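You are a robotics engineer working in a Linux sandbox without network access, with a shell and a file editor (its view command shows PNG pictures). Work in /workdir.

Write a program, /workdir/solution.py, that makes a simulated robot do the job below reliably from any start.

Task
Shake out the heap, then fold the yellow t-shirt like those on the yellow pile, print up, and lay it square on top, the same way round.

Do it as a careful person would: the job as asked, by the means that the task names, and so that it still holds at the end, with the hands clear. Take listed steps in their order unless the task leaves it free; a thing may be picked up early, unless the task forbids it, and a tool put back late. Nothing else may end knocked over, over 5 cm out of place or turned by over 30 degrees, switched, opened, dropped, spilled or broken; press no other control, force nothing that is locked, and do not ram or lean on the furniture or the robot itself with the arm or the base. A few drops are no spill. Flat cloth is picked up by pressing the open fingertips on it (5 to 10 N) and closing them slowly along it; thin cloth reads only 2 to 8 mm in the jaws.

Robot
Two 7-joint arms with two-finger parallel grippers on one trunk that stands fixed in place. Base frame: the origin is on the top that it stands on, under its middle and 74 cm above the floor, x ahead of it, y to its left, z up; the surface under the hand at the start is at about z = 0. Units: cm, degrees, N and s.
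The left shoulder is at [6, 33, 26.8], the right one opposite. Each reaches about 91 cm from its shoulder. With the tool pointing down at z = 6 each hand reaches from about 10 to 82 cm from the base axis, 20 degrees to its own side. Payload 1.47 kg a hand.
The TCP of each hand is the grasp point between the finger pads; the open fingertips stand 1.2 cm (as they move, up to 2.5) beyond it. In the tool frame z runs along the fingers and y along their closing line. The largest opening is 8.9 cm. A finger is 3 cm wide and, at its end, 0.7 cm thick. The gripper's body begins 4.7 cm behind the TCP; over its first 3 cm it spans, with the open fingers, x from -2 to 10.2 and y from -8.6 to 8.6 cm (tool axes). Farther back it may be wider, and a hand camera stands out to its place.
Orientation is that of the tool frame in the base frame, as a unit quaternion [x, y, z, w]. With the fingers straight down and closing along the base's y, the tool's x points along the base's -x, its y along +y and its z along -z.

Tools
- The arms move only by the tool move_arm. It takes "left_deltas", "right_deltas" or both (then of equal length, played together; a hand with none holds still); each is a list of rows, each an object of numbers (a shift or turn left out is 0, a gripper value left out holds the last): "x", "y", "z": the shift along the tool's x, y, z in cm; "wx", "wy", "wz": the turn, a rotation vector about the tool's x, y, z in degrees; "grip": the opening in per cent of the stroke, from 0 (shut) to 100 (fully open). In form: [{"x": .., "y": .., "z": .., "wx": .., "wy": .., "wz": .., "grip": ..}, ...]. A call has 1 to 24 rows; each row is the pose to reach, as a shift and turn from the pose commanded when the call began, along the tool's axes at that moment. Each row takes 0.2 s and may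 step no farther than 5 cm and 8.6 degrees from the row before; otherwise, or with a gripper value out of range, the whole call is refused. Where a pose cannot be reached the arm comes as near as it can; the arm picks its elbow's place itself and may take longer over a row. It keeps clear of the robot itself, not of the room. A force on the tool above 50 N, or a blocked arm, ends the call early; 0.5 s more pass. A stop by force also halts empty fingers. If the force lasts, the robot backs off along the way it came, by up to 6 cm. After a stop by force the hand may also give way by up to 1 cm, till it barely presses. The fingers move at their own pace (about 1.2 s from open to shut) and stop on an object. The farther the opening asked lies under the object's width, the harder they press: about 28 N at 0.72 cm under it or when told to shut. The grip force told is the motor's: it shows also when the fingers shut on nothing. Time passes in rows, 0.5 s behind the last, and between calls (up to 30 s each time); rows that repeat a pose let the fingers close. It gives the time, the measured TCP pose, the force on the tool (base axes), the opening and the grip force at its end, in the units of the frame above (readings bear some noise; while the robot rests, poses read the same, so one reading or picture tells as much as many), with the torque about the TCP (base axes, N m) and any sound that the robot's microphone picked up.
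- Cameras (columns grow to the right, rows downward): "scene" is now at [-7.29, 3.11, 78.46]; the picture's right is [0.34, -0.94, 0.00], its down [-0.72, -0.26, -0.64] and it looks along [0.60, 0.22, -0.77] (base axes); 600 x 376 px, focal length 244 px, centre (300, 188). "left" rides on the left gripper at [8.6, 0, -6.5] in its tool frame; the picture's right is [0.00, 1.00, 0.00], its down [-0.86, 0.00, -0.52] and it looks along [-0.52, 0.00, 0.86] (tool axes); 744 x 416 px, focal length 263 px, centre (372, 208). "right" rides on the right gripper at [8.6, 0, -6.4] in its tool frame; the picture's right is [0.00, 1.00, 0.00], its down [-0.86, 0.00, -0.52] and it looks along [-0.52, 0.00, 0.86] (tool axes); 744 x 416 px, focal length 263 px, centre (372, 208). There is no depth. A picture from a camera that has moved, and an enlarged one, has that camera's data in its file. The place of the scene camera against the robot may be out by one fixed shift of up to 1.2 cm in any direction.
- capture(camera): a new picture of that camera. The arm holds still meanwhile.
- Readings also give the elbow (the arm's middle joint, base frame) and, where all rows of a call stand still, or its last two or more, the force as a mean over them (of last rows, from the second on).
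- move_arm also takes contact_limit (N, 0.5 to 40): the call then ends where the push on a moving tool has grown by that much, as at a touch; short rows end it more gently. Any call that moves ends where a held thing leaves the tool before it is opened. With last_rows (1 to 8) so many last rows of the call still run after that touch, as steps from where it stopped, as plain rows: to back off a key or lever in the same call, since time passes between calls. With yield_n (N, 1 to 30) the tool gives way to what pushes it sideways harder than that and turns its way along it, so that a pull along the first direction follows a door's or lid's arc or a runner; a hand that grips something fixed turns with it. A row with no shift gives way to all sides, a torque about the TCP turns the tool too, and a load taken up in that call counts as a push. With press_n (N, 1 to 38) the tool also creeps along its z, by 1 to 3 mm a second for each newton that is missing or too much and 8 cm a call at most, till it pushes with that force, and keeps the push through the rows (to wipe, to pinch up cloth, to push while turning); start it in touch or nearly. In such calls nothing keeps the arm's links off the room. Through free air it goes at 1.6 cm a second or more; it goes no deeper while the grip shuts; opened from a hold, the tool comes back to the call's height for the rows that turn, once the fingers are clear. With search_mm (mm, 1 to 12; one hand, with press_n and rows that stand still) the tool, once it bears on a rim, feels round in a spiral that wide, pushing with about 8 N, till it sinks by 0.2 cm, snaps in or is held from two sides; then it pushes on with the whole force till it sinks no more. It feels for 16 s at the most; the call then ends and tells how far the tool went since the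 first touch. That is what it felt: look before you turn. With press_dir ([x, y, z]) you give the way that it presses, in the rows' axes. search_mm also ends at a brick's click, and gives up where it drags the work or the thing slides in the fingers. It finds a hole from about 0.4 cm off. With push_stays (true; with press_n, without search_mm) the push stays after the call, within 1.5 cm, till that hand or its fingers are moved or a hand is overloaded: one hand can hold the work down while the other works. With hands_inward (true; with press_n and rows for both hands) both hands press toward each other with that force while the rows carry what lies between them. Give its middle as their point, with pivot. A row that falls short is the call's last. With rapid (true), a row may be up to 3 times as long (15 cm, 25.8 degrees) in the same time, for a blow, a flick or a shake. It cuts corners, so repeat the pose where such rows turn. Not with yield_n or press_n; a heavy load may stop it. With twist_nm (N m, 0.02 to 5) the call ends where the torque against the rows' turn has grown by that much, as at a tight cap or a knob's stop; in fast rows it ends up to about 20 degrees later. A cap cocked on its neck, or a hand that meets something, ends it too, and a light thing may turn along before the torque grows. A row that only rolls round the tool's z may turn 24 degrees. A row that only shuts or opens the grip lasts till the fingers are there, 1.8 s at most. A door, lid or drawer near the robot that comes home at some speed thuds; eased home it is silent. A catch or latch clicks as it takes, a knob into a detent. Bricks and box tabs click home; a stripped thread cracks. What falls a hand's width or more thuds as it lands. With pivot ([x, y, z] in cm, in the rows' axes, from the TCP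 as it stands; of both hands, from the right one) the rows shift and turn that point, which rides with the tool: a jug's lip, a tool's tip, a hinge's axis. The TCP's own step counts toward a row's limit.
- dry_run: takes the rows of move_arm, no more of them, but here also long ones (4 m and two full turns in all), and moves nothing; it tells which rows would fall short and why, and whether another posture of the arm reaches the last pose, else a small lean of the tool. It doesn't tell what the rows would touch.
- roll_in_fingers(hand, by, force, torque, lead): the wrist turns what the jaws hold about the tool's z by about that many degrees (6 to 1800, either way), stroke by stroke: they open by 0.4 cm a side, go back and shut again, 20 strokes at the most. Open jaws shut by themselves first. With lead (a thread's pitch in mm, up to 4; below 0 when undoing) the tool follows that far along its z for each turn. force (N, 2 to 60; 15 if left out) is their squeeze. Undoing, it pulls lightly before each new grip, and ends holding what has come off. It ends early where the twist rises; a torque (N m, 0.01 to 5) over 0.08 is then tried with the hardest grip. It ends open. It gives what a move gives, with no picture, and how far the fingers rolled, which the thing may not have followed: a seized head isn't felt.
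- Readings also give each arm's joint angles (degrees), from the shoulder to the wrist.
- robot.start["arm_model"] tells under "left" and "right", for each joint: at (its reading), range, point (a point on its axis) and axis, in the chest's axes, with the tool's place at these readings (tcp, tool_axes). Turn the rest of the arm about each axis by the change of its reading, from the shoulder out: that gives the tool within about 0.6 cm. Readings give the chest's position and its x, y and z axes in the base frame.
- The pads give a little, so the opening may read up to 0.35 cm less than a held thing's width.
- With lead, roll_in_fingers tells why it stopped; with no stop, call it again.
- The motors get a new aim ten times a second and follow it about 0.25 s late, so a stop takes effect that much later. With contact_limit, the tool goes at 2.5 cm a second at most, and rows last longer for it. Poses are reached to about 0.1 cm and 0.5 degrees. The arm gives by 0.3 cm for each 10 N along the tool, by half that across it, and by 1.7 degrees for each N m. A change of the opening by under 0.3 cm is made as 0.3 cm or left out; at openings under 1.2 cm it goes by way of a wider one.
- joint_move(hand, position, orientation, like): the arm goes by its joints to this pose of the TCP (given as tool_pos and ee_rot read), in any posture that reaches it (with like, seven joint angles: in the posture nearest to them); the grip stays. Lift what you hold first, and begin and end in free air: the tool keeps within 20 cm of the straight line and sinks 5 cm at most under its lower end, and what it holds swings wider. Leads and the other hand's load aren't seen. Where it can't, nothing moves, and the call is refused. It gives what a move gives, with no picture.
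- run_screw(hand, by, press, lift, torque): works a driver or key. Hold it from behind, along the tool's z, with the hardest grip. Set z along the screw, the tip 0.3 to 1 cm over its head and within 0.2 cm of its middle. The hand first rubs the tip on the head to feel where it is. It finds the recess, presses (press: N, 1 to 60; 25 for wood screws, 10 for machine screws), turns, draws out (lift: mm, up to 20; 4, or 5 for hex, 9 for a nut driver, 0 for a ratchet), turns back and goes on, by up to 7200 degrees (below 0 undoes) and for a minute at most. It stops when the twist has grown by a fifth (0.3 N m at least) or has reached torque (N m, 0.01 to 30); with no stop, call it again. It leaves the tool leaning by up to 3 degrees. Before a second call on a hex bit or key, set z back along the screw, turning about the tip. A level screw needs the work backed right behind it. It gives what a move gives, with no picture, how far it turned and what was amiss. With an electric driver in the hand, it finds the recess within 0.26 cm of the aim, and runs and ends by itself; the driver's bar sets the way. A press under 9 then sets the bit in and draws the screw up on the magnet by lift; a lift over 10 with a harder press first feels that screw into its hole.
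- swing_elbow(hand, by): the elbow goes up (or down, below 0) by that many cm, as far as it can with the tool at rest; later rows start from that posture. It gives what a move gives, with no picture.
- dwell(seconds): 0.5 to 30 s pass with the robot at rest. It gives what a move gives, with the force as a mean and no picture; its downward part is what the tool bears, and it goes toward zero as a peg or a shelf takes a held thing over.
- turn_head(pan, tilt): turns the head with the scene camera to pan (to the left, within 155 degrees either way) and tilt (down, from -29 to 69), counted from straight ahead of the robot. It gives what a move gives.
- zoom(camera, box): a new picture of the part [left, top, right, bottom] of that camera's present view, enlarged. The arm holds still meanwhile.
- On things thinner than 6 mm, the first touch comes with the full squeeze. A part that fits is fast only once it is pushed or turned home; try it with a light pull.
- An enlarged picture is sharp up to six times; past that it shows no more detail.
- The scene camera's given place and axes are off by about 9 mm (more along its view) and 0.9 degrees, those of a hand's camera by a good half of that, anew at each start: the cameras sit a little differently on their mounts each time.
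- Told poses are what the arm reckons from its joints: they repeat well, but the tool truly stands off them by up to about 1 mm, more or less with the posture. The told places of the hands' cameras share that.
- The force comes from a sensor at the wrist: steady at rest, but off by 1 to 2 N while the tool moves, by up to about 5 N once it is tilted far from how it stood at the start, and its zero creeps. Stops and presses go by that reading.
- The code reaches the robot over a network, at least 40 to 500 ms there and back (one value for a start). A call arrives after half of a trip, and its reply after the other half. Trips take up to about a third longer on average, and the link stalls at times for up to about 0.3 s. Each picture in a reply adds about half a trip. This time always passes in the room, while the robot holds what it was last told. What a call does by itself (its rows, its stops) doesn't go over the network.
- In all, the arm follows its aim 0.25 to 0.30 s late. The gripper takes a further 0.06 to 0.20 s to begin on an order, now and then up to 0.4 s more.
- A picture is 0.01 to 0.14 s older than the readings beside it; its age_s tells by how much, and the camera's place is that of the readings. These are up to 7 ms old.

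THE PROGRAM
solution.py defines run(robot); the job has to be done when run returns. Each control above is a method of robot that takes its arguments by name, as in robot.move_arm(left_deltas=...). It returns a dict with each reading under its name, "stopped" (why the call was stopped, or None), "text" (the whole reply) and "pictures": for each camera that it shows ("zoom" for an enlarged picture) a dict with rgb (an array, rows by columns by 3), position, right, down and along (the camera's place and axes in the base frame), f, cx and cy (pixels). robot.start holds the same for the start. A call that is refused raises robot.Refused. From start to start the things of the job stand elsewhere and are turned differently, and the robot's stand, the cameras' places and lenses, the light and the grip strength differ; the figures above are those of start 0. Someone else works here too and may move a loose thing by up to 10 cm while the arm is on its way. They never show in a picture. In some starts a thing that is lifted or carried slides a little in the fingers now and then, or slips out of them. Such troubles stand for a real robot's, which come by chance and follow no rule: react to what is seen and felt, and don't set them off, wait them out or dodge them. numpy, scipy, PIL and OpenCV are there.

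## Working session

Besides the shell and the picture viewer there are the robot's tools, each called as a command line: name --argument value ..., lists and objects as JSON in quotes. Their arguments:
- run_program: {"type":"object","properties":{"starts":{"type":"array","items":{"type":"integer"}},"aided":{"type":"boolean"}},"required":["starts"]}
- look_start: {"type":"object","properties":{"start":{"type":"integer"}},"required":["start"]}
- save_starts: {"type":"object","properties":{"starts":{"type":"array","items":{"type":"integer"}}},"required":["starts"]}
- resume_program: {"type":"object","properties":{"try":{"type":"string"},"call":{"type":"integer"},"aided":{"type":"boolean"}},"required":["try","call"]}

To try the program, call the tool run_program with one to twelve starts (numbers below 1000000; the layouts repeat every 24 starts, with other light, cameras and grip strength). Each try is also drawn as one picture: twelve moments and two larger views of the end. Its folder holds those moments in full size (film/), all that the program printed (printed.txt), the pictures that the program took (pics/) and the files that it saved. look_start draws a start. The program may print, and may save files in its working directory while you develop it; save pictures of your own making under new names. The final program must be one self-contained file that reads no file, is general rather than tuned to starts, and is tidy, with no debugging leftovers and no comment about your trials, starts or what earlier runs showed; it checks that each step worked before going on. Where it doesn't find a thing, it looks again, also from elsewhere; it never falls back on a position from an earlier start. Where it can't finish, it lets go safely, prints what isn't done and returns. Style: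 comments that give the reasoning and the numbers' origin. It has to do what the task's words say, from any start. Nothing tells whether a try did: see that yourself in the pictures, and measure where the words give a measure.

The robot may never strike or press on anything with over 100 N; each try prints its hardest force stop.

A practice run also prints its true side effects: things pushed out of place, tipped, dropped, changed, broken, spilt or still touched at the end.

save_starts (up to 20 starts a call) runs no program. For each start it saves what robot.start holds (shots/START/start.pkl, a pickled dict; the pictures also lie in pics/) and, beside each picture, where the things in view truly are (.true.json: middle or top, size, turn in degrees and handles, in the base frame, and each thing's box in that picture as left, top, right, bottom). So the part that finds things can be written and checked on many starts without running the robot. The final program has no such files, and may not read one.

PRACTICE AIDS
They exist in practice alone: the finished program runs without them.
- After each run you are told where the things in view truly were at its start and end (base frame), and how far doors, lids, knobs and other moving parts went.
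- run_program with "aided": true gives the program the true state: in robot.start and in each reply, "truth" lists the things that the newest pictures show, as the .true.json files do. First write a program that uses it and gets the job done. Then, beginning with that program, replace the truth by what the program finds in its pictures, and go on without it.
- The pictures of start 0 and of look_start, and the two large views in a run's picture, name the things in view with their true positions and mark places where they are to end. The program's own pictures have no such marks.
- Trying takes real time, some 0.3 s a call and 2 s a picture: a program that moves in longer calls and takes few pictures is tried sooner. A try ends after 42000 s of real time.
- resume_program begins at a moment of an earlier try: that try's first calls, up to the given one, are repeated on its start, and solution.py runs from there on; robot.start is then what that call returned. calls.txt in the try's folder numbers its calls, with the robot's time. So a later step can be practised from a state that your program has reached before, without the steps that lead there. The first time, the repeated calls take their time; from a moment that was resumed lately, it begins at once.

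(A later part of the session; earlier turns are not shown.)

```bash
cd /workdir && cat src/a_geo.py
```

```text
from collections import namedtuple
from itertools import permutations, product

import cv2
import numpy as np
from scipy import ndimage
from scipy.spatial.transform import Rotation

LEFT, RIGHT = "left", "right"
HANDS = (LEFT, RIGHT)
OTHER = {LEFT: RIGHT, RIGHT: LEFT}
SIDE = {LEFT: 1, RIGHT: -1}
SHOULDER = {LEFT: np.array([6.0, 33.0, 26.8]), RIGHT: np.array([6.0, -33.0, 26.8])}
UP = np.array([0.0, 0.0, 1.0])


class Trouble(Exception):
    """A step did not work; the text says what was seen or felt."""


# ------------------------------------------------------------------ geometry

def vec(*values):
    return np.array(values, float)


def norm(v):
    return np.linalg.norm(v, axis=-1)


def unit(v):
    v = np.asarray(v, float)
    return v / np.maximum(norm(v), 1e-9)[..., None]


def wrap(angle, half=180.0):
    return (angle + half) % (2 * half) - half


def heading(v):
    return np.degrees(np.arctan2(v[..., 1], v[..., 0]))


def along(angle):
    return np.stack([np.cos(np.radians(angle)), np.sin(np.radians(angle))], -1)


def lattice(first, second):
    return np.stack(np.meshgrid(first, second, indexing="ij"), -1).astype(float)


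def at_height(points, z):
    points = np.asarray(points, float)[..., :2]
    return np.concatenate([points, np.broadcast_to(z, points.shape[:-1])[..., None]], -1)


def subdivide(path, parts):
    """Cuts each leg of a path (its last axis but one) into equal parts."""
    t = np.arange(parts)[:, None] / parts
    legs = path[..., :-1, None, :] * (1 - t) + path[..., 1:, None, :] * t
    return np.concatenate([legs.reshape(path.shape[:-2] + (-1, path.shape[-1])), path[..., -1:, :]], -2)


class Frame:
    """A place on the table. Local points are (across, ahead), with an optional height."""

    def __init__(self, origin, angle):
        self.origin, self.angle = np.asarray(origin, float), angle
        self.axes = np.array([along(angle - 90), along(angle)])

    def world(self, points):
        points = np.array(points, float)
        points[..., :2] = self.origin + points[..., :2] @ self.axes
        return points

    def local(self, points):
        return (np.asarray(points)[..., :2] - self.origin) @ self.axes.T


def bearing(hand, point):
    """The heading from the shoulder. It runs on through the inner side and past the back,
    as the arm goes there between the mast and its own base, away from the walls."""
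    inward = -60 * SIDE[hand]
    return inward + wrap(heading(np.asarray(point)[..., :2] - SHOULDER[hand][:2]) - inward)


# A pose is [x, y, z, yaw, lean_x, lean_y]: yaw is the heading of the tool's x (the
# camera's side), lean is the way and the angle by which the fingers leave the vertical.
# Yaw is kept within 180 degrees of the hand's bearing from its shoulder, so that a
# straight blend of two poses never winds the last joint through its stop.

def pose(hand, xy, z, yaw=None, lean=(0.0, 0.0)):
    out = bearing(hand, xy)
    return np.r_[xy[:2], z, out if yaw is None else out + wrap(yaw - out), lean]


def raised(poses, dz):
    return poses + vec(0, 0, dz, 0, 0, 0)


def shifted(poses, shift):
    return poses + np.r_[shift, 0, 0, 0, 0]


def tool_axes(poses):
    poses = np.asarray(poses)
    tilt = np.stack([poses[..., 5], -poses[..., 4], 0 * poses[..., 4]], -1).reshape(-1, 3)
    c, s = along(poses[..., 3]).reshape(-1, 2).T
    upright = np.array([[c, s, 0 * c], [s, -c, 0 * c], [0 * c, 0 * c, 0 * c - 1]]).transpose(2, 0, 1)
    return (Rotation.from_rotvec(tilt, degrees=True).as_matrix() @ upright).reshape(poses.shape[:-1] + (3, 3))


def pose_of(hand, position, axes, last_joint):
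    lean = unit(axes[:2, 2]) * np.degrees(np.arccos(np.clip(-axes[2, 2], -1, 1)))
    x = Rotation.from_rotvec([-lean[1], lean[0], 0], degrees=True).apply(axes[:, 0])
    about = bearing(hand, position) - last_joint
    return np.r_[position, about + wrap(heading(x) - about), lean]


# From arm_model, with the arm straight up: the step to each joint from the one before. The joints
# turn about z and y by turns, and the left arm's readings count the z turns the other way.
JOINT_STEPS = np.array([(0, 0, 0), (0, 0, 0), (0, 0, 0), (5.25, 0, 29.3), (-7.75, 0, 0), (0, 0, 34.3), (-7.6, 0, 0)])
JOINT_RANGE = np.array([(-175, -116, -175, -3, -175, -95, -175), (175, 118, 175, 181, 175, 178, 175)])
JOINT_SENSE = {LEFT: vec(-1, 1, -1, 1, -1, 1, -1), RIGHT: np.ones(7)}
HAND_LENGTH, WRIST_STEP, WRIST_REACH = 24.6, 7.6, (13.5, 64.0)
# Arm and hand as balls: link, middle in that link's axes, radius. The arm's were laid over its
# pictures; the hand's follow its description, with the jaws half open and the camera at -x.
BALLS = np.array([
    (1, 0, 7, 0, 6), (1, 0, 6, 12, 4.5), (2, 3, 6, 22, 5), (3, 0, 0, 0, 5.5), (3, 0, -6.5, 0, 5.5),
    (3, -7.75, -8.5, 7, 5), (3, -7.75, 0, 8, 5.3), (3, -7.75, 0, 18, 5.2), (4, 0, -8, 27.5, 3.8),
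    (4, 0, -6.5, 34.3, 4.6), (5, 0, 0, 0, 4.8), (6, 0, 0, -4.5, 4.5), (6, 0, 0, 6, 5),
    (6, 0, 2, 14.6, 4), (6, 0, -2, 14.6, 4), (6, 0, 4.2, 19.1, 2.4), (6, 0, -4.2, 19.1, 2.4), (6, 0, 2, 25.4, 1.5),
    (6, 0, -2, 25.4, 1.5), (6, -8.6, 0, 17.6, 2.4), (6, -5.5, 0, 12.6, 2.2), (6, 5.5, 0, 11.6, 2.6)])
LINK, RADII = BALLS[:, 0].astype(int), BALLS[:, 4]


def links(hand, joints):
    """The places and axes of the seven links."""
    place, axes = SHOULDER[hand], np.eye(3)
    places, frames = [], []
    for k, step in enumerate(JOINT_STEPS):
        c, s = np.moveaxis(along(joints[..., k]), -1, 0)
        a, b = (2, 0) if k % 2 else (0, 1)
        turn = np.zeros(c.shape + (3, 3)) + np.eye(3)
        turn[..., a, a], turn[..., a, b], turn[..., b, a], turn[..., b, b] = c, -s, s, c
        place, axes = place + axes @ step, axes @ turn
        places.append(np.broadcast_to(place, c.shape + (3,)))
        frames.append(axes)
    return np.stack(places, -2), np.stack(frames, -3)


def tcp_of(hand, joints):
    places, frames = links(hand, joints)
    return places[..., 6, :] + HAND_LENGTH * frames[..., 6, :, 2]


def approach(hand, joints, poses, times, moving=np.ones(7)):
    """Steps the joints toward the poses by the least motion, which is how the robot does it."""
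    goal = tool_axes(poses) * (-1, -1, 1)
    for _ in range(times):
        places, frames = links(hand, joints)
        pivots = np.where(np.arange(7)[:, None] % 2, frames[..., 1], frames[..., 2])
        tcp = places[..., 6, :] + HAND_LENGTH * pivots[..., 6, :]
        rates = np.concatenate([np.cross(pivots, tcp[..., None, :] - places) / 100, pivots], -1) * moving[:, None]
        miss = np.concatenate([(poses[..., :3] - tcp) / 100, np.cross(frames[..., 6, :, :], goal, axis=-2).sum(-1) / 2], -1)
        step = rates @ np.linalg.solve(np.swapaxes(rates, -1, -2) @ rates + 1e-4 * np.eye(6), miss[..., None])
        step = np.degrees(step[..., 0])
        joints = joints + step / np.maximum(abs(step).max(-1, keepdims=True) / 35, 1)
    return joints


def elbow_up(hand, poses):
    """The joints that give these poses with the elbow as high as the first joint's stop allows."""
    out = bearing(hand, poses)
    guess = np.stack(np.broadcast_arrays(out, 0, 0, 110, 0, 70, out - poses[..., 3]), -1)
    joints = approach(hand, guess, poses, 6, vec(1, 1, 0, 1, 1, 1, 1))
    excess = joints[..., :1] - np.clip(joints[..., :1], -156, 156)
    if excess.any():
        joints = approach(hand, joints + excess * vec(-1, 0, 1, 0, 0, 0, 0), poses, 3, vec(0, 1, 1, 1, 1, 1, 1))
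    return joints


def joints_along(hand, paths, joints=None):
    """The joints at each pose of the paths, setting out from given ones or with the elbow up."""
    joints = elbow_up(hand, paths[..., 0, :]) if joints is None else np.broadcast_to(joints, paths.shape[:-2] + (7,))
    found = []
    for poses in np.moveaxis(paths, -2, 0):
        joints = approach(hand, joints, poses, 2)
        found.append(joints)
    return np.stack(found, -2)


def balls_of(hand, joints):
    places, frames = links(hand, joints)
    return places[..., LINK, :] + np.einsum("...bij,bj->...bi", frames[..., LINK, :, :], BALLS[:, 1:4])


def within_reach(hand, poses):
    """Leans the tool from or toward the shoulder as little as brings the wrist into reach."""
    leans = np.array(sorted(range(-20, 51, 5), key=abs), float)
    tries = np.repeat(poses[..., None, :], len(leans), -2)
    tries[..., 4:] += along(bearing(hand, poses))[..., None, :] * leans[:, None]
    lean = np.radians(norm(tries[..., 4:]))[..., None]
    fingers = np.concatenate([unit(tries[..., 4:]) * np.sin(lean), -np.cos(lean)], -1)
    flange = tries[..., :3] - HAND_LENGTH * fingers
    side = at_height(along(bearing(hand, flange) + 90), 0.0)
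    span = norm(flange - WRIST_STEP * unit(np.cross(fingers, side)) - SHOULDER[hand])
    # A wrist right over the shoulder would spin the first joint, so 10 cm are kept from there.
    margin = np.min([span - WRIST_REACH[0], WRIST_REACH[1] - span, norm(flange[..., :2] - SHOULDER[hand][:2]) - 10], 0)
    first = np.argmax(np.minimum(margin, 3), -1)
    return np.take_along_axis(tries, first[..., None, None], -2)[..., 0, :]


def gaps_between(left_joints, right_joints):
    """The least gap between the arms, for each pairing of a left path with a right one."""
    a = np.moveaxis(balls_of(LEFT, left_joints), 1, 0).astype(np.float32)
    b = np.moveaxis(balls_of(RIGHT, right_joints), 1, 0).astype(np.float32)
    a, b = a.reshape(len(a), -1, 3), b.reshape(len(b), -1, 3)
    squares = (a * a).sum(-1)[:, :, None] + (b * b).sum(-1)[:, None] - 2 * a @ b.transpose(0, 2, 1)
    nearest = np.sqrt(np.maximum(squares.min(0), 0)).reshape(len(left_joints), len(RADII), len(right_joints), -1)
    return (nearest - RADII[:, None, None] - RADII).min((1, 3))


def post_gap(points, centre, radius, top):
    return np.hypot(np.maximum(norm(points[..., :2] - centre[:2]) - radius, 0), np.maximum(points[..., 2] - top, 0))


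class Room:
    """The table top as a rectangle: u runs to the long wall, v along it to the open end."""

    # Triangulated in the pictures: the walls stand 1 cm behind the top, and the window sill
    # juts 5 cm over it, 15 to 19 cm up, along the last 31 cm before the open end.
    WALL_GAP, SILL_DEPTH, SILL_LENGTH, SILL_Z = 1.0, 5.0, 31.0, (15.0, 19.0)

    def __init__(self, angle, low, high):
        self.angle, self.low, self.high = angle, vec(*low), vec(*high)
        self.doubt = 1.0  # how much nearer than measured the walls may be
        self.axes = np.array([along(angle), along(angle + 90)])

    def inside(self, points):
        """How far points are from the nearest edge of the top (negative: beyond it)."""
        uv = np.asarray(points)[..., :2] @ self.axes.T
        return np.minimum(uv - self.low, self.high - uv).min(-1)

    def free(self, points):
        """How far table points are from an edge and from the feet of the robot."""
        feet = [norm(points[..., :2] - SHOULDER[h][:2]) - 6.5 for h in HANDS]
        return np.min(feet + [norm(points[..., :2] - vec(2, 0)) - 6, self.inside(points)], 0)

    def gaps(self, points):
        """How far points are from the walls and the sill."""
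        u, v = np.moveaxis(points[..., :2] @ self.axes.T, -1, 0)
        z = points[..., 2]
        sill = norm(np.maximum(np.stack([self.high[0] - self.SILL_DEPTH - u, self.high[1] - self.SILL_LENGTH - v,
                                         np.maximum(self.SILL_Z[0] - z, z - self.SILL_Z[1])], -1), 0))
        return np.min([self.high[0] + self.WALL_GAP - u, v - self.low[1] + self.WALL_GAP, sill + self.WALL_GAP], 0) - self.doubt

    def clearance(self, hand, poses, joints, load=()):
        """The least room that hand and arm have, the ends of reach and of the joints included.
        A load is a set of balls (across the jaws, depth under the TCP, radius)."""
        balls, (places, frames) = balls_of(hand, joints), links(hand, joints)
        tcp = places[..., 6, :] + HAND_LENGTH * frames[..., 6, :, 2]
        radii = RADII
        for across, depth, radius in load:
            ball = tcp + across * frames[..., 6, :, 0] - depth * UP
            balls, radii = np.concatenate([balls, ball[..., None, :]], -2), np.r_[radii, radius]
        own = np.where(np.r_[LINK == 6, np.ones(len(load))], post_gap(balls, SHOULDER[hand], 6, 33), 99)
        robot = np.min([own, post_gap(balls, SHOULDER[OTHER[hand]], 8, 36),
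                        post_gap(balls, vec(0, 0), 2.5, 90), post_gap(balls, vec(3, 0), 4.5, 10)], 0)
        stops = np.minimum(joints - JOINT_RANGE[0], JOINT_RANGE[1] - joints).min(-1)
        # With the wrist straight two joints line up, and the arm may wind itself round them.
        guarded = np.min([(robot - radii).min(-1), WRIST_REACH[1] - norm(places[..., 5, :] - SHOULDER[hand]),
                          8 - 4 * norm(tcp - poses[..., :3]), stops / 3 - 1, joints[..., 5] / 3 - 1], 0)
        # The robot itself keeps within these bounds, so a near miss counts for less than at a wall.
        return np.min([(self.gaps(balls) - radii).min(-1), np.maximum(guarded, guarded / 4)], 0)

    def clearance_at(self, hand, poses):
        return self.clearance(hand, poses, elbow_up(hand, poses))
```

```bash
cd /workdir && cat src/b_see.py src/b_see2.py
```

```text
# -------------------------------------------------------------------- vision

def project(picture, points):
    d = np.asarray(points, float) - picture["position"]
    depth = np.maximum(d @ picture["along"], 1e-3)
    return np.stack([picture["cx"] + picture["f"] * (d @ picture["right"]) / depth,
                     picture["cy"] + picture["f"] * (d @ picture["down"]) / depth], -1)


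def unproject(picture, pixels, z):
    pixels = np.asarray(pixels, float)
    ray = picture["along"] + ((pixels[..., :1] - picture["cx"]) * picture["right"]
                              + (pixels[..., 1:] - picture["cy"]) * picture["down"]) / picture["f"]
    return picture["position"] + ray * (z - picture["position"][2]) / np.minimum(ray[..., 2:], -1e-3)


def log_colour(picture, blur=0.8):
    """Logarithms of red, green and blue: their differences depend little on light and shade."""
    return np.moveaxis(np.log(cv2.GaussianBlur(picture["rgb"].astype(np.float32), (0, 0), blur) + 4), -1, 0)


def sample(picture, layer, points, outside=np.nan):
    """Values of a per-pixel layer where the picture shows a grid of points."""
    pixels = (project(picture, points) - 0.5).astype(np.float32)
    return cv2.remap(layer.astype(np.float32), pixels[..., 0], pixels[..., 1], cv2.INTER_LINEAR,
                     borderValue=outside)


TABLE_SIZE = (80, 120)  # measured in plan views of the top


def find_room(pictures):
    """Fits the table's rectangle. Walls and floor are both warmer in colour than the grey top,
    so red over blue steps up across each of its edges, by 0.06 at the least."""
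    ticks = np.arange(-110.0, 110.5)
    grid = np.stack(np.meshgrid(ticks, ticks, [0.0], indexing="ij"), -1)[:, :, 0]
    slopes = []
    for picture in pictures:
        red, _, blue = log_colour(picture, 1.0)
        warmth = cv2.GaussianBlur(sample(picture, red - blue, grid), (5, 5), 1.0)
        slope = np.nan_to_num(np.stack(np.gradient(warmth), -1))
        # Capped, so that the length of an edge counts and not its contrast.
        slopes.append(slope / np.maximum(norm(slope), 0.02)[..., None])
    slope = np.sum(slopes, 0).astype(np.float32)
    middle = len(ticks) // 2

    def fit(angle):
        turn = cv2.getRotationMatrix2D((middle, middle), -angle, 1)
        turned = cv2.warpAffine(slope, turn, slope.shape[:2]) @ np.array([along(angle), along(angle + 90)]).T
        steps = turned * (abs(turned) > 0.9 * norm(turned)[..., None])
        score = 0
        for k in (0, 1):
            # Sum along each side, for every place of the rectangle's low corner.
            sums = np.cumsum(steps[..., k], 1 - k)
            (a, b), size = np.ogrid[middle - 45:middle, middle - 95:middle - 30], TABLE_SIZE
            sides = sums[a + size[0], b + size[1]] - sums[a + size[0], b] - sums[a, b + size[1]] + sums[a, b]
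            score = score + sides
        i, j = np.unravel_index(np.argmax(score), score.shape)
        return score[i, j], angle, vec(i - 45, j - 95)

    _, angle, _ = max((fit(a) for a in np.arange(-66, 24, 3.0)), key=lambda f: f[0])
    _, angle, low = max((fit(a) for a in angle + np.arange(-2, 2.1, 0.5)), key=lambda f: f[0])
    return Room(angle, low, low + TABLE_SIZE)


def yellow_mask(picture):
    """Green squared over red times blue is e^0.55 on the shirts and about e^0.06 on the table."""
    red, green, blue = log_colour(picture)
    mask = (2 * green - red - blue > 0.3) & (red - green > -0.6) & (green > np.log(22))
    return cv2.morphologyEx(mask.astype(np.uint8), cv2.MORPH_OPEN, np.ones((3, 3), np.uint8))


def other_things(picture, room):
    """Table points covered by something strongly coloured that is not yellow."""
    red, green, blue = log_colour(picture, 1.5)
    grid = at_height(lattice(np.arange(-60, 90, 2), np.arange(-90, 70, 2)), 1.5)
    tint = sample(picture, np.where(green > np.log(18), red + blue - 2 * green, 0), grid, 0)
    return grid[ndimage.binary_opening((tint > 0.3) & (room.inside(grid) > 2), np.ones((2, 2)))][:, :2]


def resample(outline, step):
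    closed = np.r_[outline, outline[:1]]
    run = np.r_[0, np.cumsum(norm(np.diff(closed, axis=0)))]
    return np.stack([np.interp(np.arange(0, run[-1], step), run, c) for c in closed.T], -1)


NUDGES = np.array(list(product((0, -1, 1), repeat=3))) * (1, 1, 3)


def laid_out(places, points):
    """Local points in each of many frames, given as (x, y, angle)."""
    return places[:, None, :2] + points @ np.stack([along(places[:, 2] - 90), along(places[:, 2])], 1)


def best_place(misfit, places):
    """Improves guesses of (x, y, angle) in ever smaller steps; gives the best with its misfit."""
    for step in (1.5, 1.5, 1, 1, 0.5, 0.5, 0.25, 0.25, 0.12):
        tries = places[:, None] + step * NUDGES
        places = tries[np.arange(len(tries)), misfit(tries.reshape(-1, 3)).reshape(len(tries), -1).argmin(1)]
    misfits = misfit(places)
    return misfits.min(), places[misfits.argmin()]


class Shape:
    """An area in plan view."""

    CELL, STEP, MARGIN = 0.25, 0.3, 20.0

    def __init__(self, corners):
        self.outline = resample(corners, self.STEP)
        self.low = self.outline.min(0) - self.MARGIN
        self.mask = np.zeros(((np.ptp(self.outline, axis=0) + 2 * self.MARGIN) / self.CELL).astype(int), np.uint8)
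        cv2.fillPoly(self.mask, [np.round((self.outline - self.low)[:, ::-1] / self.CELL * 16).astype(np.int32)], 1, shift=4)
        self.points = self.low + np.argwhere(self.mask) * self.CELL
        self.area, self.centre = len(self.points) * self.CELL ** 2, self.points.mean(0)
        inner, outer = (cv2.distanceTransform(m, cv2.DIST_L2, 5) for m in (self.mask, 1 - self.mask))
        self.distance = (outer - inner) * self.CELL

    def outside(self, points):
        """How far points lie outside the rim (negative: inside)."""
        cells = np.moveaxis((np.asarray(points) - self.low) / self.CELL, -1, 0)
        return ndimage.map_coordinates(self.distance, cells.reshape(2, -1), order=1, mode="nearest").reshape(cells.shape[1:])

    def covers(self, points):
        return (self.outside(points) < 0).astype(float)

    def inward(self, points, radius=3.0):
        """The way into the cloth from rim points, and the share of a disc round them that is
        cloth: a half on a straight edge, a quarter at a square corner."""
        disc = lattice(*[np.linspace(-radius, radius, 16)] * 2).reshape(-1, 2)
        disc = disc[norm(disc) < radius]
        inside = self.covers(np.asarray(points)[..., None, :] + disc)
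        return unit(inside @ disc), inside.mean(-1)

    def tips(self):
        """The rim's outward corners, the sharpest first."""
        share = ndimage.gaussian_filter1d(self.inward(self.outline)[1], 1.0, mode="wrap")
        found = np.flatnonzero((share <= ndimage.minimum_filter1d(share, 21, mode="wrap")) & (share < 0.41))
        return self.outline[found[np.argsort(share[found])]]

    def farthest(self, measure):
        """The rim point with the greatest measure; a corner counts up to 3 cm more than an edge."""
        return self.outline[np.argmax(measure(self.outline) - 12 * self.inward(self.outline)[1])]

    def ends(self):
        first = self.farthest(lambda p: norm(p[:, None] - p[::5]).max(1))
        return first, self.farthest(lambda p: norm(p - first))

    def settle(self, frames, points):
        """From the best of some guesses, the frame that puts its local points on the rim."""
        places = np.array([(*frame.origin, frame.angle) for frame in frames])
        _, place = best_place(lambda tries: np.minimum(abs(self.outside(laid_out(tries, points))), 2).mean(-1), places)
        return Frame(place[:2], place[2])

    def rim_from(self, frame, start, way):
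        """The last cloth on the way out from a point, all in a frame."""
        ray = start + np.arange(0, 30, 0.1)[:, None] * way
        return ray[np.flatnonzero(np.r_[True, self.outside(frame.world(ray[1:])) < 0])[-1]]

    def box(self):
        """The tightest rectangle: middle, sides, heading of the first side, share that is cloth."""
        middle, sides, angle = cv2.minAreaRect(self.outline.astype(np.float32))
        return vec(*middle), vec(*sides), angle, self.area / max(np.prod(sides), 1)


class Patch(Shape):
    """A yellow area of a picture, taken to lie at a given height."""

    def __init__(self, picture, contour, z):
        super().__init__(unproject(picture, contour + 0.5, z)[:, :2])
        self.picture, self.z = picture, z
        height, width = picture["rgb"].shape[:2]
        self.cut = bool((contour < 2).any() or (contour > (width - 3, height - 3)).any())

    def printed(self):
        """The points that show the green print: red is below green there, well above on yellow."""
        red, green, _ = log_colour(self.picture)
        points = self.points[ndimage.binary_erosion(self.mask, iterations=4)[self.mask > 0]]
        hue = sample(self.picture, red - green, at_height(points, self.z)[:, None, :][::2], 9)[:, 0]
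        return points[::2][hue < np.median(hue) - 0.28]


def patches(picture, room, z):
    """The yellow areas on the table, the largest first."""
    found = []
    for contour in cv2.findContours(yellow_mask(picture), cv2.RETR_EXTERNAL, cv2.CHAIN_APPROX_NONE)[0]:
        points = unproject(picture, contour[:, 0] + 0.5, z)[:, :2]
        if len(points) > 30 and np.mean(room.inside(points) > -3) > 0.7 and np.ptp(points, axis=0).max() < 120:
            if cv2.contourArea(points.astype(np.float32)) > 25:
                found.append(Patch(picture, contour[:, 0], z))
    return sorted(found, key=lambda patch: -patch.area)


def realign(patch, picture, point, near=9.0):
    """How far the cloth round a point lies from where the patch has it, as a hand camera sees
    it from near, and the share of that view which then agrees."""
    slack, cell = 6.5, Patch.CELL
    ticks = np.arange(-near, near + 0.01, cell)
    layer = 2.0 * yellow_mask(picture) - 1
    layer[int(picture["cy"] + 0.15 * picture["f"]):] = 0  # the fingers stand below this row
    seen = sample(picture, layer, at_height(point + lattice(ticks, ticks), patch.z), 0)
    ticks = np.arange(-near - slack, near + slack + 0.01, cell)
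    expected = (2 * patch.covers(point + lattice(ticks, ticks)) - 1).astype(np.float32)
    match = cv2.matchTemplate(expected, seen, cv2.TM_CCORR) / max(abs(seen).sum(), 1)
    shifts = lattice(*[np.linspace(slack, -slack, len(match))] * 2)
    best = np.unravel_index(np.argmax(match - (norm(shifts) / near) ** 2 / 8), match.shape)
    return shifts[best], (1 + match[best]) / 2


FULL_PRINT = 60  # points of Patch.printed; the whole print gives about 130


class Packet(Frame):
    """A folded shirt: its middle, its heading toward the collar, its width and length."""

    def __init__(self, patch):
        middle, sides, angle, self.fill = patch.box()
        green = patch.printed()
        if patch.cut or len(green) < FULL_PRINT:
            raise Trouble("no whole folded shirt with a print is in view")
        # The print lies nearer to the fold than to the collar.
        quarter = int(np.round((heading(middle - green.mean(0)) - angle) / 90))
        super().__init__(middle, wrap(angle + 90 * quarter))
        self.length, self.width = sides[quarter % 2], sides[1 - quarter % 2]
        self.patch = patch


# The open shirt, measured in plan views, in cm from the middle of its hem.
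HEM_CORNER, ARMPIT, CUFF, SLEEVE_TIP = vec(15.3, 0), vec(15.6, 26.4), vec(19.2, 25.3), vec(24.2, 33)
SHOULDER_END, COLLAR, LENGTH, PRINT_MIDDLE = vec(14, 39.7), vec(6.6, 42.7), 43.7, vec(0, 29)
HALF_PATTERN = np.array([HEM_CORNER, ARMPIT, CUFF, SLEEVE_TIP, SHOULDER_END, COLLAR, (5.2, LENGTH), (2.5, 42.2)])
PATTERN = Shape(np.r_[HALF_PATTERN, HALF_PATTERN[::-1] * (-1, 1)])


class Shirt(Frame):
    """The pattern laid on a patch, open or doubled over along one straight edge of the patch,
    as a shirt lies after it was put down from two hands. The frame is that of the collar's side.
    misfit is the mean distance between the two rims."""

    def __init__(self, patch):
        self.patch, self.green = patch, patch.printed()
        hull = cv2.approxPolyDP(cv2.convexHull(patch.outline.astype(np.float32)), 1.2, True)[:, 0].astype(float)
        edges = sorted(zip(hull, np.roll(hull, 1, 0)), key=lambda edge: -norm(edge[0] - edge[1]))[:2]
        self.misfit, (x, y, angle), self.crease = min((self.fit(*edge) for edge in edges), key=lambda fit: fit[0])
        super().__init__(vec(x, y) - PATTERN.centre[1] * along(angle), angle)
        if self.crease.local(self.world((0, LENGTH)))[1] < 0:
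            super().__init__(self.crease.world(self.crease.local(self.origin) * (1, -1)), wrap(2 * self.crease.angle - 180 - angle))

    def fit(self, a, b):
        patch = self.patch
        crease = Frame(a, heading(b - a) + 90)
        crease = Frame(a, crease.angle + 180 * (crease.local(patch.centre)[1] < 0))
        rim = patch.outline[::6]
        rim = rim[crease.local(rim)[:, 1] > 1.5]
        rims = np.array([rim, crease.world(crease.local(rim) * (1, -1))])
        pattern = np.r_[PATTERN.outline[::7], [PRINT_MIDDLE]] - PATTERN.centre

        def misfit(places):
            axes = np.stack([along(places[:, 2] - 90), along(places[:, 2])], 1)
            laid = crease.local(laid_out(places, pattern))
            laid[..., 1] = abs(laid[..., 1])
            laid = crease.world(laid)
            over = np.clip(patch.outside(laid), 0, 5).mean(-1)
            if len(self.green) > 20:
                over += 0.2 * np.clip(norm(laid[:, -1] - np.median(self.green, 0)) - 3.5, 0, 6)
            local = (rims[:, None] - places[:, None, :2]) @ axes.transpose(0, 2, 1) + PATTERN.centre
            return over + np.minimum(abs(PATTERN.outside(local).min(0)), 5).mean(-1)

        # The shirt's middle lies near the patch, or up to half its depth nearer to the crease.
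        x, y = crease.local(patch.centre)
        middles = crease.world(lattice(x + np.arange(-9, 9.1, 3), np.arange(-1, y + 4, 3)).reshape(-1, 2))
        places = np.array([(*middle, angle) for middle in middles for angle in range(0, 360, 10)])
        return *best_place(misfit, places[np.argsort(misfit(places))[:12]]), crease

    def placed(self, points):
        """Where points of the pattern lie, those beyond the crease doubled back."""
        laid = self.crease.local(self.world(points))
        laid[..., 1] = abs(laid[..., 1])
        return self.crease.world(laid)

    def free_corner(self, point):
        """Where a corner of the pattern can be pinched with no other part on or under it, or None."""
        place = self.crease.local(self.world(point))
        beneath = self.local(self.crease.world(place * (1, -1)))
        rim = self.patch.outline[norm(self.patch.outline - self.placed(point)) < 5]
        if len(rim) and (abs(place[1]) < 5 or PATTERN.outside(beneath) > 1.5):
            shares = self.patch.inward(rim)[1]
            if shares.min() < 0.42:
                return rim[np.argmin(shares + norm(rim - self.placed(point)) / 60)]
        return None


# The hem and 12 cm of each side, which is short of where a sleeve may lie.
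LOWER_BODY = np.r_[np.c_[np.linspace(-1, 1, 21) * HEM_CORNER[0], np.zeros(21)],
                   lattice(vec(-1, 1) * HEM_CORNER[0], np.arange(1.5, 12.1, 1.5)).reshape(-1, 2)]


def find_hem(patch):
    """The shirt's frame, if its hem lies straight between two square corners; otherwise None."""
    found = []
    for tip, k in product(patch.tips(), (1, -1)):
        angle = heading(patch.inward(tip, 7.0)[0]) - 45 * k
        frame = patch.settle([Frame(tip - k * HEM_CORNER[0] * along(angle - 90), angle)], LOWER_BODY)
        rim = frame.local(patch.outline)
        gaps = np.r_[patch.outside(frame.world(LOWER_BODY)), PATTERN.outside(rim[rim[:, 1] < 11])]
        if frame.local(patch.centre)[1] > 14 and patch.area > 900:
            found.append((abs(gaps).max(), frame))
    misfit, frame = min(found, key=lambda fit: fit[0], default=(9, None))
    return frame if misfit < 2.8 else None


def crease_x(y):
    """Where the sides are folded: to the pile's width, less the roll of the fold. The hem end,
    which comes to lie underneath, is a little narrower so that it does not show."""
    return np.interp(y, (0, LENGTH), (8.1, 9.1))


def outline_after(sides):
    """The rim of the shirt with these sides folded in, without the sleeve of an open side."""
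    x, y = PATTERN.outline[::5].T
    folded = np.isin(np.sign(x), sides)
    limit = np.where(folded, crease_x(y), 99)
    return np.c_[np.clip(x, -limit, limit), y][folded | (abs(x) < 11) | (y < 20)]


class FaceUp(Frame):
    """The shirt lying print up, with none, one or both of its sides folded under.
    open_sides are those still to be folded; flaw says why it cannot be folded, if so."""

    def __init__(self, patch):
        self.patch, green, fits = patch, patch.printed(), []
        middle = np.median(green, 0) if len(green) else patch.centre
        guesses = np.array([(*middle, angle) for angle in range(0, 360, 6)])
        for sides in ((), (1,), (-1,), (1, -1)):
            points = outline_after(sides) - PRINT_MIDDLE

            def misfit(places):
                return np.minimum(abs(patch.outside(laid_out(places, points))), 2).mean(-1)

            fits.append(best_place(misfit, guesses[np.argsort(misfit(guesses))[:3]]))
        self.misfit, (x, y, angle) = min(fits, key=lambda fit: fit[0])
        super().__init__(vec(x, y) - PRINT_MIDDLE[1] * along(angle), wrap(angle))
        x, y = self.local(patch.outline).T
        self.open_sides = [k for k in (1, -1) if (k * x).max() > 10.8]
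        self.neck = y[abs(x) < 8].max(initial=0)
        strip = outline_after((1, -1))
        gaps, ends = patch.outside(self.world(strip)), abs(strip[:, 0]) < 7
        self.flaw = None
        if len(green) < FULL_PRINT or norm(self.local(middle) - PRINT_MIDDLE) > 3:
            self.flaw = "its print does not show in its place"
        elif self.misfit > 0.85 or abs(gaps[ends]).max() > 2.8:
            self.flaw = "it does not lie straight"
        elif gaps[abs(strip[:, 1] - 20) < 18].max() > 1.8:
            self.flaw = "a side is folded too far"
        self.gaps = gaps
```

```bash
cd /workdir && cat src/c_arm.py
```

```text
# -------------------------------------------------------------------- motion

ENOUGH = 3.0    # more clearance than this earns nothing: the room is known to about 2 cm
TOO_TIGHT = -0.6  # the balls stand out of the real arm by about this much
TIP = 2.6       # height of the TCP when nearly shut fingertips touch the table
HOVER = 12.0    # from here a hand camera sees 9 cm all round the coming grip
AJAR = 45       # per cent: 4 cm between the fingertips
STROKE = 0.089  # cm of opening for each per cent

Ways = namedtuple("Ways", "paths joints rooms costs")
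Plan = namedtuple("Plan", "worth room paths")


def merit(clearance):
    return np.minimum(clearance, ENOUGH) + 4 * np.minimum(clearance - 1, 0)


def need(clearance):
    if clearance < TOO_TIGHT:
        raise Trouble("there is no room for the arms there")


def standing(joints):
    return Ways(np.zeros((1, 1, 6)), joints[None, None], vec(99), vec(0))


def best_together(choices):
    """Picks one way for each hand, out of hand -> Ways, so that the arms also keep apart."""
    left, right = (Ways(*(field[np.argsort(ways.costs - merit(ways.rooms))[:20]] for field in ways))
                   for ways in (choices[LEFT], choices[RIGHT]))
    rooms, gaps = np.minimum.outer(left.rooms, right.rooms), gaps_between(left.joints, right.joints)
    worths = merit(np.minimum(rooms, gaps)) - np.add.outer(left.costs, right.costs) + 0.1 * np.minimum(gaps - 10, 0)
    i, j = np.unravel_index(np.argmax(worths), worths.shape)
    # The robot guards its arms against each other, so a near miss there does no harm.
    return Plan(worths[i, j], min(rooms[i, j], max(gaps[i, j], gaps[i, j] / 4)), {LEFT: left.paths[i], RIGHT: right.paths[j]})


def ways_to_work(room, hand, points, closing, slack, roll=0.0, holding=None):
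    """The ways to pinch at the first point and carry on through the others, with the jaws
    closing along the given headings or up to slack degrees off them. The tool may tip
    about the closing line, which keeps both fingertips on the table; roll is a further lean.
    holding is the pose and the joints of a hand that has its grip already."""
    points = np.asarray(points, float)
    yaws = np.broadcast_to(closing, len(points)) + 90.0
    yaws = yaws - 180 * np.round(np.mean(yaws - bearing(hand, points)) / 180)
    kinds = np.array(list(product((-180, 0, 180), np.arange(-slack, slack + 1, 15), (0, -10, 10, -20, 20))), float)
    yaws = yaws + kinds[:, :1] + kinds[:, 1:2]
    winding = abs(yaws - bearing(hand, points)).max(1)
    kinds, yaws = (a[winding <= max(180, winding.min())] for a in (kinds, yaws))
    paths = np.concatenate([np.broadcast_to(points, yaws.shape + (3,)), yaws[..., None],
                            kinds[:, 2, None, None] * along(yaws) + roll], -1)
    paths[:, 1:] = within_reach(hand, paths[:, 1:])
    costs = abs(kinds[:, 1]) / 50 + (kinds[:, 2] / 14) ** 2
    start, joints = raised(paths[:, :1], HOVER - TIP), None
    if holding:
        start[:], joints = holding
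        paths[:, :1] = start
        costs = costs + abs(paths[:, 1, 3] - start[:, 0, 3]) / 60
    fine = np.concatenate([start, subdivide(paths, 3), raised(paths[:, -1:], HOVER - TIP)], 1)
    joints = joints_along(hand, fine, joints)
    return Ways(paths, joints, room.clearance(hand, fine, joints).min(-1), costs)


def plan_pair(room, works):
    """Shares two works (arguments of ways_to_work) out to the hands."""
    return max((best_together({hand: ways_to_work(room, hand, *work) for hand, work in zip(order, works)})
                for order in (HANDS, HANDS[::-1])), key=lambda plan: plan.worth)


def paths_between(hand, start, goal):
    """Paths through free air: straight or round the shoulder, level or over a rise."""
    t = np.linspace(0, 1, 17)[:, None]
    swell = np.minimum(1, 4 * np.minimum(t, 1 - t))[:, 0]
    straight = start + t * (goal - start)
    ends, centre = np.array([start, goal]), SHOULDER[hand][:2]
    angles = np.interp(t[:, 0], (0, 1), bearing(hand, ends))
    radii = np.interp(t[:, 0], (0, 1), norm(ends[:, :2] - centre))
    paths = []
    rounds = [(None, 0), (0, 0), (15, -15), (17, -12), (19, -8), (20, 0), (22, 0), (24, 0), (28, 0), (36, 0)]
    for (radius, lean), level in product(rounds, (None, min(start[2], goal[2]), 22, 32, 42, 50)):
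        path = straight.copy()
        if radius is not None:
            path[:, :2] = centre + along(angles) * (radii + swell * (radius - radii) * (radius > 0))[:, None]
            path[:, 4:] += along(angles) * (lean * swell)[:, None]
        if level is not None:
            path[:, 2] += swell * (max(level, min(start[2], goal[2])) - path[:, 2])
        paths.append(path)
    paths = np.array(paths)
    paths[:, 1:-1] = within_reach(hand, paths[:, 1:-1])
    return paths


class Arms:
    """Moves the arms and keeps the newest readings."""

    def __init__(self, robot, room):
        self.robot, self.room, self.last = robot, room, robot.start

    def call(self, control, **arguments):
        try:
            reply = getattr(self.robot, control)(**arguments)
        except self.robot.Refused as refusal:
            raise Trouble(f"{control} was refused: {refusal}") from None
        if "left_tool_pos" in reply:
            self.last = reply
        return reply

    def reading(self, hand, name):
        return np.array(self.last[f"{hand}_{name}"], float)

    def axes(self, hand):
        return Rotation.from_quat(self.reading(hand, "ee_rot")).as_matrix()

    def pose(self, hand):
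        return pose_of(hand, self.reading(hand, "tool_pos"), self.axes(hand), self.joints(hand)[6])

    def joints(self, hand):
        return self.reading(hand, "joint angles") * JOINT_SENSE[hand]

    def holds(self, hand):
        """Empty jaws read 0; two layers of this cloth read 0.2 cm and more."""
        return 0.1 < self.reading(hand, "gripper_width") < 2.2

    def play(self, tracks, grips=None, **options):
        """Runs hand -> poses, one a row. grips: hand -> an opening, or one for each row."""
        count = len(next(iter(tracks.values())))
        for first in range(0, count, 24):
            arguments, fast = dict(options), False
            for hand, track in tracks.items():
                part, axes = track[first:first + 24], self.axes(hand)
                turns = Rotation.from_matrix(axes.T @ tool_axes(part))
                rows = np.c_[(part[:, :3] - self.reading(hand, "tool_pos")) @ axes, turns.as_rotvec(degrees=True)]
                steps = np.diff(rows, axis=0, prepend=0)
                fast = fast or norm(steps[:, :3]).max() > 4.7 or norm(steps[:, 3:]).max() > 8.2
                rows = [dict(zip(("x", "y", "z", "wx", "wy", "wz"), row.tolist())) for row in rows]
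                if grips and hand in grips:
                    for row, grip in zip(rows, np.broadcast_to(np.array(grips[hand], float), count)[first:]):
                        if not np.isnan(grip):
                            row["grip"] = float(grip)
                arguments[hand + "_deltas"] = rows
            if fast:
                arguments["rapid"] = True
            self.check_stop(self.call("move_arm", **arguments))

    def check_stop(self, reply):
        """Any stop but for a slip means that something stands nearer than it was seen."""
        if reply["stopped"]:
            if "left the tool" not in reply["stopped"]:
                self.room.doubt = min(self.room.doubt + 1, 3)
            raise Trouble(f"a move was stopped: {reply['stopped']}")

    def paced(self, paths, step, turn=None):
        """Rows along hand -> path, evenly spaced by at most step cm and turn degrees."""
        turn = turn or (7.5 if step < 4.7 else 22.0)
        fine, effort = {}, 1e-6
        for hand, path in paths.items():
            fine[hand] = subdivide(np.vstack([self.pose(hand), path]), 6)
            turns = Rotation.from_matrix(tool_axes(fine[hand]))
            effort = np.max(np.broadcast_arrays(effort, norm(np.diff(fine[hand][:, :3], axis=0)) / step,
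                                                np.degrees((turns[:-1].inv() * turns[1:]).magnitude()) / turn), 0)
        spent = np.r_[0, np.cumsum(effort)]
        marks = np.linspace(0, spent[-1], int(np.ceil(spent[-1])) + 1)[1:]
        return {hand: np.stack([np.interp(marks, spent, c) for c in path.T], -1) for hand, path in fine.items()}

    def foresee(self, hand, paths, load=()):
        """What paths that begin at the present pose would bring. An arm that stands too tight
        already may still move, so long as that gets no worse."""
        joints = joints_along(hand, paths, self.joints(hand))
        rooms = self.room.clearance(hand, paths, joints, load)
        lengths = norm(np.diff(paths[..., :3], axis=1)).sum(1)
        return Ways(paths, joints, rooms[:, 1:].min(-1) - np.minimum(rooms[:, 0], 0), lengths / 40)

    def follow(self, paths, step=4.5, turn=None, grips=None, exact=2.0):
        tracks = self.paced(paths, step, turn)
        for hand, track in tracks.items():
            path = subdivide(np.vstack([self.pose(hand), track]), 2)[None]
            if self.foresee(hand, path).rooms[0] < TOO_TIGHT:
                self.raise_elbow(hand, 1)
                need(self.foresee(hand, path).rooms[0] + 0.5)
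        self.play(tracks, grips)
        for hand, track in tracks.items():
            if norm(self.pose(hand)[:3] - track[-1, :3]) > exact:
                raise Trouble(f"the {hand} arm fell short")

    def sidestep(self, paths):
        """The paths, shifted all alike by up to 4 cm if that makes room."""
        shifts = np.array([np.r_[x, y, np.zeros(4)] for x, y in product((0, -2, 2, -4, 4), repeat=2)])
        rooms = [self.foresee(hand, subdivide(np.insert(path + shifts[:, None], 0, self.pose(hand), 1), 3)).rooms
                 for hand, path in paths.items()]
        best = shifts[np.argmax(merit(np.min(rooms, 0) + 1) - norm(shifts) / 3)]
        return {hand: path + best for hand, path in paths.items()}

    def raise_elbow(self, hand, slack):
        lack = links(hand, elbow_up(hand, self.pose(hand)))[0][3, 2] - self.reading(hand, "elbow")[2]
        if lack > slack:
            self.check_stop(self.call("swing_elbow", hand=hand, by=float(lack)))

    def as_they_stand(self):
        return {hand: standing(self.joints(hand)) for hand in HANDS}

    def row_plan(self, goals, load):
        """Rows for all hands at once. They serve only where no elbow wanders sideways."""
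        choices = self.as_they_stand()
        for hand, goal in goals.items():
            ways, posture = self.foresee(hand, paths_between(hand, self.pose(hand), goal), load), elbow_up(hand, goal)
            wander = norm(links(hand, ways.joints[:, -1])[0][:, 3] - links(hand, posture)[0][3])
            wound = abs(ways.joints[:, -1] - posture).max(-1)
            choices[hand] = ways._replace(rooms=np.where((wander < 10) & (wound < 50), ways.rooms, -9))
        return best_together(choices)

    def joint_ways(self, hand, goal):
        """Ways to a goal in one, two or three legs, over each of which the joints turn evenly."""
        paths, start = paths_between(hand, self.pose(hand), goal), self.joints(hand)
        stops = np.concatenate([paths[:1, [16, 16, 16]], paths[:, [8, 16, 16]], paths[:, [5, 11, 16]]])
        joints = subdivide(np.insert(elbow_up(hand, stops), 0, start, 1), 6)
        tcp = tcp_of(hand, joints)
        rooms = self.room.clearance(hand, tcp, joints)
        # joint_move lets the tool stray by 20 cm from the straight line and sink by 5 cm.
        strays = norm(tcp - subdivide(tcp[:, ::6], 6)).max(1)
        sinks = tcp[:, [0, -1], 2].min(1) - tcp[..., 2].min(1)
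        rooms = np.min([rooms[:, 1:].min(-1) - np.minimum(rooms[:, 0], 0), 17 - strays, 2 * (3.5 - sinks),
                        8 - 4 * norm(tcp[:, 6::6] - stops[..., :3]).max(1)], 0)
        legs = (norm(np.diff(stops, axis=1)) > 0).sum(1)
        return Ways(stops, joints, rooms, legs / 2 + abs(np.diff(joints, axis=1)).max(2).sum(1) / 200)

    def joint_plan(self, goals):
        """Joint moves for one hand after the other: their room, and their (hand, pose) stops."""
        ways, plans = {hand: self.joint_ways(hand, goal) for hand, goal in goals.items()}, []
        for order in permutations(goals):
            now, rooms, stops = self.as_they_stand(), [], []
            for hand in order:
                plan = best_together({**now, hand: ways[hand]})
                now[hand], poses = standing(elbow_up(hand, goals[hand])), plan.paths[hand]
                rooms.append(plan.room)
                stops += [(hand, stop) for stop in poses[np.r_[True, norm(np.diff(poses, axis=0)) > 0]]]
            plans.append((min(rooms), stops))
        return max(plans, key=lambda plan: plan[0])

    def joint_move(self, hand, goal):
        """False if the robot finds no way there."""
        try:
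            reply = self.call("joint_move", hand=hand, position=goal[:3].tolist(),
                              orientation=Rotation.from_matrix(tool_axes(goal)).as_quat().tolist(),
                              like=(elbow_up(hand, goal) * JOINT_SENSE[hand]).tolist())
        except Trouble:
            return False
        self.check_stop(reply)
        return norm(self.pose(hand)[:3] - goal[:3]) < 2

    def thread_plan(self, hand, goal, load):
        """For tight places: bends the stock paths at random, round by round, and keeps the best.
        The elbow may wander here, so its swing back up at the end is counted in."""
        random, paths = np.random.default_rng(0), paths_between(hand, self.pose(hand), goal)
        bumps = np.maximum(1 - abs(np.linspace(0, 5, paths.shape[1])[:, None] - np.arange(1, 5)), 0)
        other = balls_of(OTHER[hand], self.joints(OTHER[hand]))
        for spread in (1.0, 1.0, 0.8, 0.6, 0.45, 0.3, 0.2, 0.0):
            ways = self.foresee(hand, paths, load)
            lack = elbow_up(hand, goal) - ways.joints[:, -1:]
            swing = approach(hand, ways.joints[:, -1:] + lack * vec(0.25, 0.5, 0.75)[:, None], goal, 2)
            apart = norm(balls_of(hand, ways.joints[:, 1::2])[..., None, :] - other) - RADII[:, None] - RADII
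            rooms = np.min([ways.rooms, self.room.clearance(hand, goal, swing).min(-1), apart.min((1, 2, 3)),
                            paths[..., 2].min(-1) - paths[:, [0, -1], 2].min(-1) + ENOUGH], 0)
            turning = norm(np.diff(paths[..., 3:], axis=1)).sum(1) + abs(lack).max((1, 2))
            best = np.argsort(ways.costs + turning / 150 - merit(rooms))[:6]
            if not spread:
                return rooms[best[0]], paths[best[0]]
            bends = spread * bumps @ (random.normal(size=(60, 4, 6)) * (3, 3, 4, 15, 7, 7))
            paths = np.r_[paths[best], np.repeat(paths[best], 10, 0) + bends]

    def glide(self, paths, clear, load):
        """Fast rows cut corners, so they need room, and would swing a load."""
        step, turn = (4.0, 12.0) if load else (float(np.clip(3 * clear, 4.5, 10)), 20.0)
        self.follow({hand: path[1:] for hand, path in paths.items()}, step, turn)

    def travel(self, goals, load=()):
        """Takes one hand or both through free air to their goals, ending with the elbows up, as
        all plans count on that: by plain rows, else by the joints, else by threading a way."""
        for hand in goals:
            self.raise_elbow(hand, 12)
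        there = {hand: standing(elbow_up(hand, goal)) for hand, goal in goals.items()}
        wanted = min(2.0, best_together({**self.as_they_stand(), **there}).room - 0.5,
                     *(self.room.clearance_at(hand, goal) - 0.5 for hand, goal in goals.items()))
        wanted, rows = max(wanted, TOO_TIGHT), self.row_plan(goals, load)
        clear, stops = self.joint_plan(goals) if rows.room < ENOUGH and not load else (-99, [])
        if rows.room >= max(min(clear - 0.5, ENOUGH), wanted):
            self.glide({hand: rows.paths[hand] for hand in goals}, rows.room, load)
        elif clear < wanted or not all(self.joint_move(*stop) for stop in stops):
            for hand in sorted(goals, key=lambda h: -best_together({**self.as_they_stand(), h: there[h]}).room):
                if norm(self.pose(hand) - goals[hand]) > 2:
                    clear, path = self.thread_plan(hand, goals[hand], load)
                    need(clear)
                    self.glide({hand: path}, clear, load)
                    self.raise_elbow(hand, 3)

    def rest_pose(self, hand):
        """Ahead of its shoulder and high, the arm hides nothing of the table's middle."""
        spots = np.array([pose(hand, SHOULDER[hand][:2] + 23 * along(-SIDE[hand] * a), 32) for a in (0, 10, 20, 30)])
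        return spots[np.argmax(np.minimum(self.room.clearance_at(hand, spots), ENOUGH + 1))]

    def park(self, hands=HANDS):
        goals = {hand: self.rest_pose(hand) for hand in hands}
        goals = {hand: goal for hand, goal in goals.items() if norm(goal[:3] - self.pose(hand)[:3]) > 1}
        if goals:
            self.travel(goals)

    def pinch(self, grips, opening, floor, draws):
        """Sets the open fingertips on the cloth at hand -> pose, presses with 7 N and shuts them.
        Meanwhile each hand slides by its draw, which can keep one finger in its place."""
        self.follow({h: [np.r_[p[:2], floor + TIP + z, p[3:]] for z in (3.5, 0.7)] for h, p in grips.items()},
                    2.5, grips=dict.fromkeys(grips, opening))
        for _ in range(3):
            self.call("move_arm", press_n=7, **{hand + "_deltas": [{}] * 3 for hand in grips})
            if all(self.reading(hand, "force")[2] > 3 for hand in grips):
                break
        rows = {}
        for hand in grips:
            x, y, z = (np.r_[draws[hand], 0] @ self.axes(hand)).tolist()
            rows[hand + "_deltas"] = [{"x": x * t, "y": y * t, "z": z * t, "grip": opening * (1.0 - shut)}
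                                      for t, shut in ((0.15, 0.25), (0.4, 0.5), (0.65, 0.75), (0.9, 1), (1, 1), (1, 1))]
        self.call("move_arm", press_n=7, **rows)

    def check_hold(self, hands):
        for hand in hands:
            if not self.holds(hand):
                raise Trouble(f"the {hand} hand holds no cloth")

    def let_go(self, hands, opening=AJAR):
        """Opens where the hands are, then draws them straight up out of the cloth."""
        rise = vec(0.1, 0.2, 0.3, 0.5, 2.0, 5.0, 9.0)
        self.play({h: self.pose(h) + np.outer(rise, vec(0, 0, 1, 0, 0, 0)) for h in hands}, dict.fromkeys(hands, opening))
```

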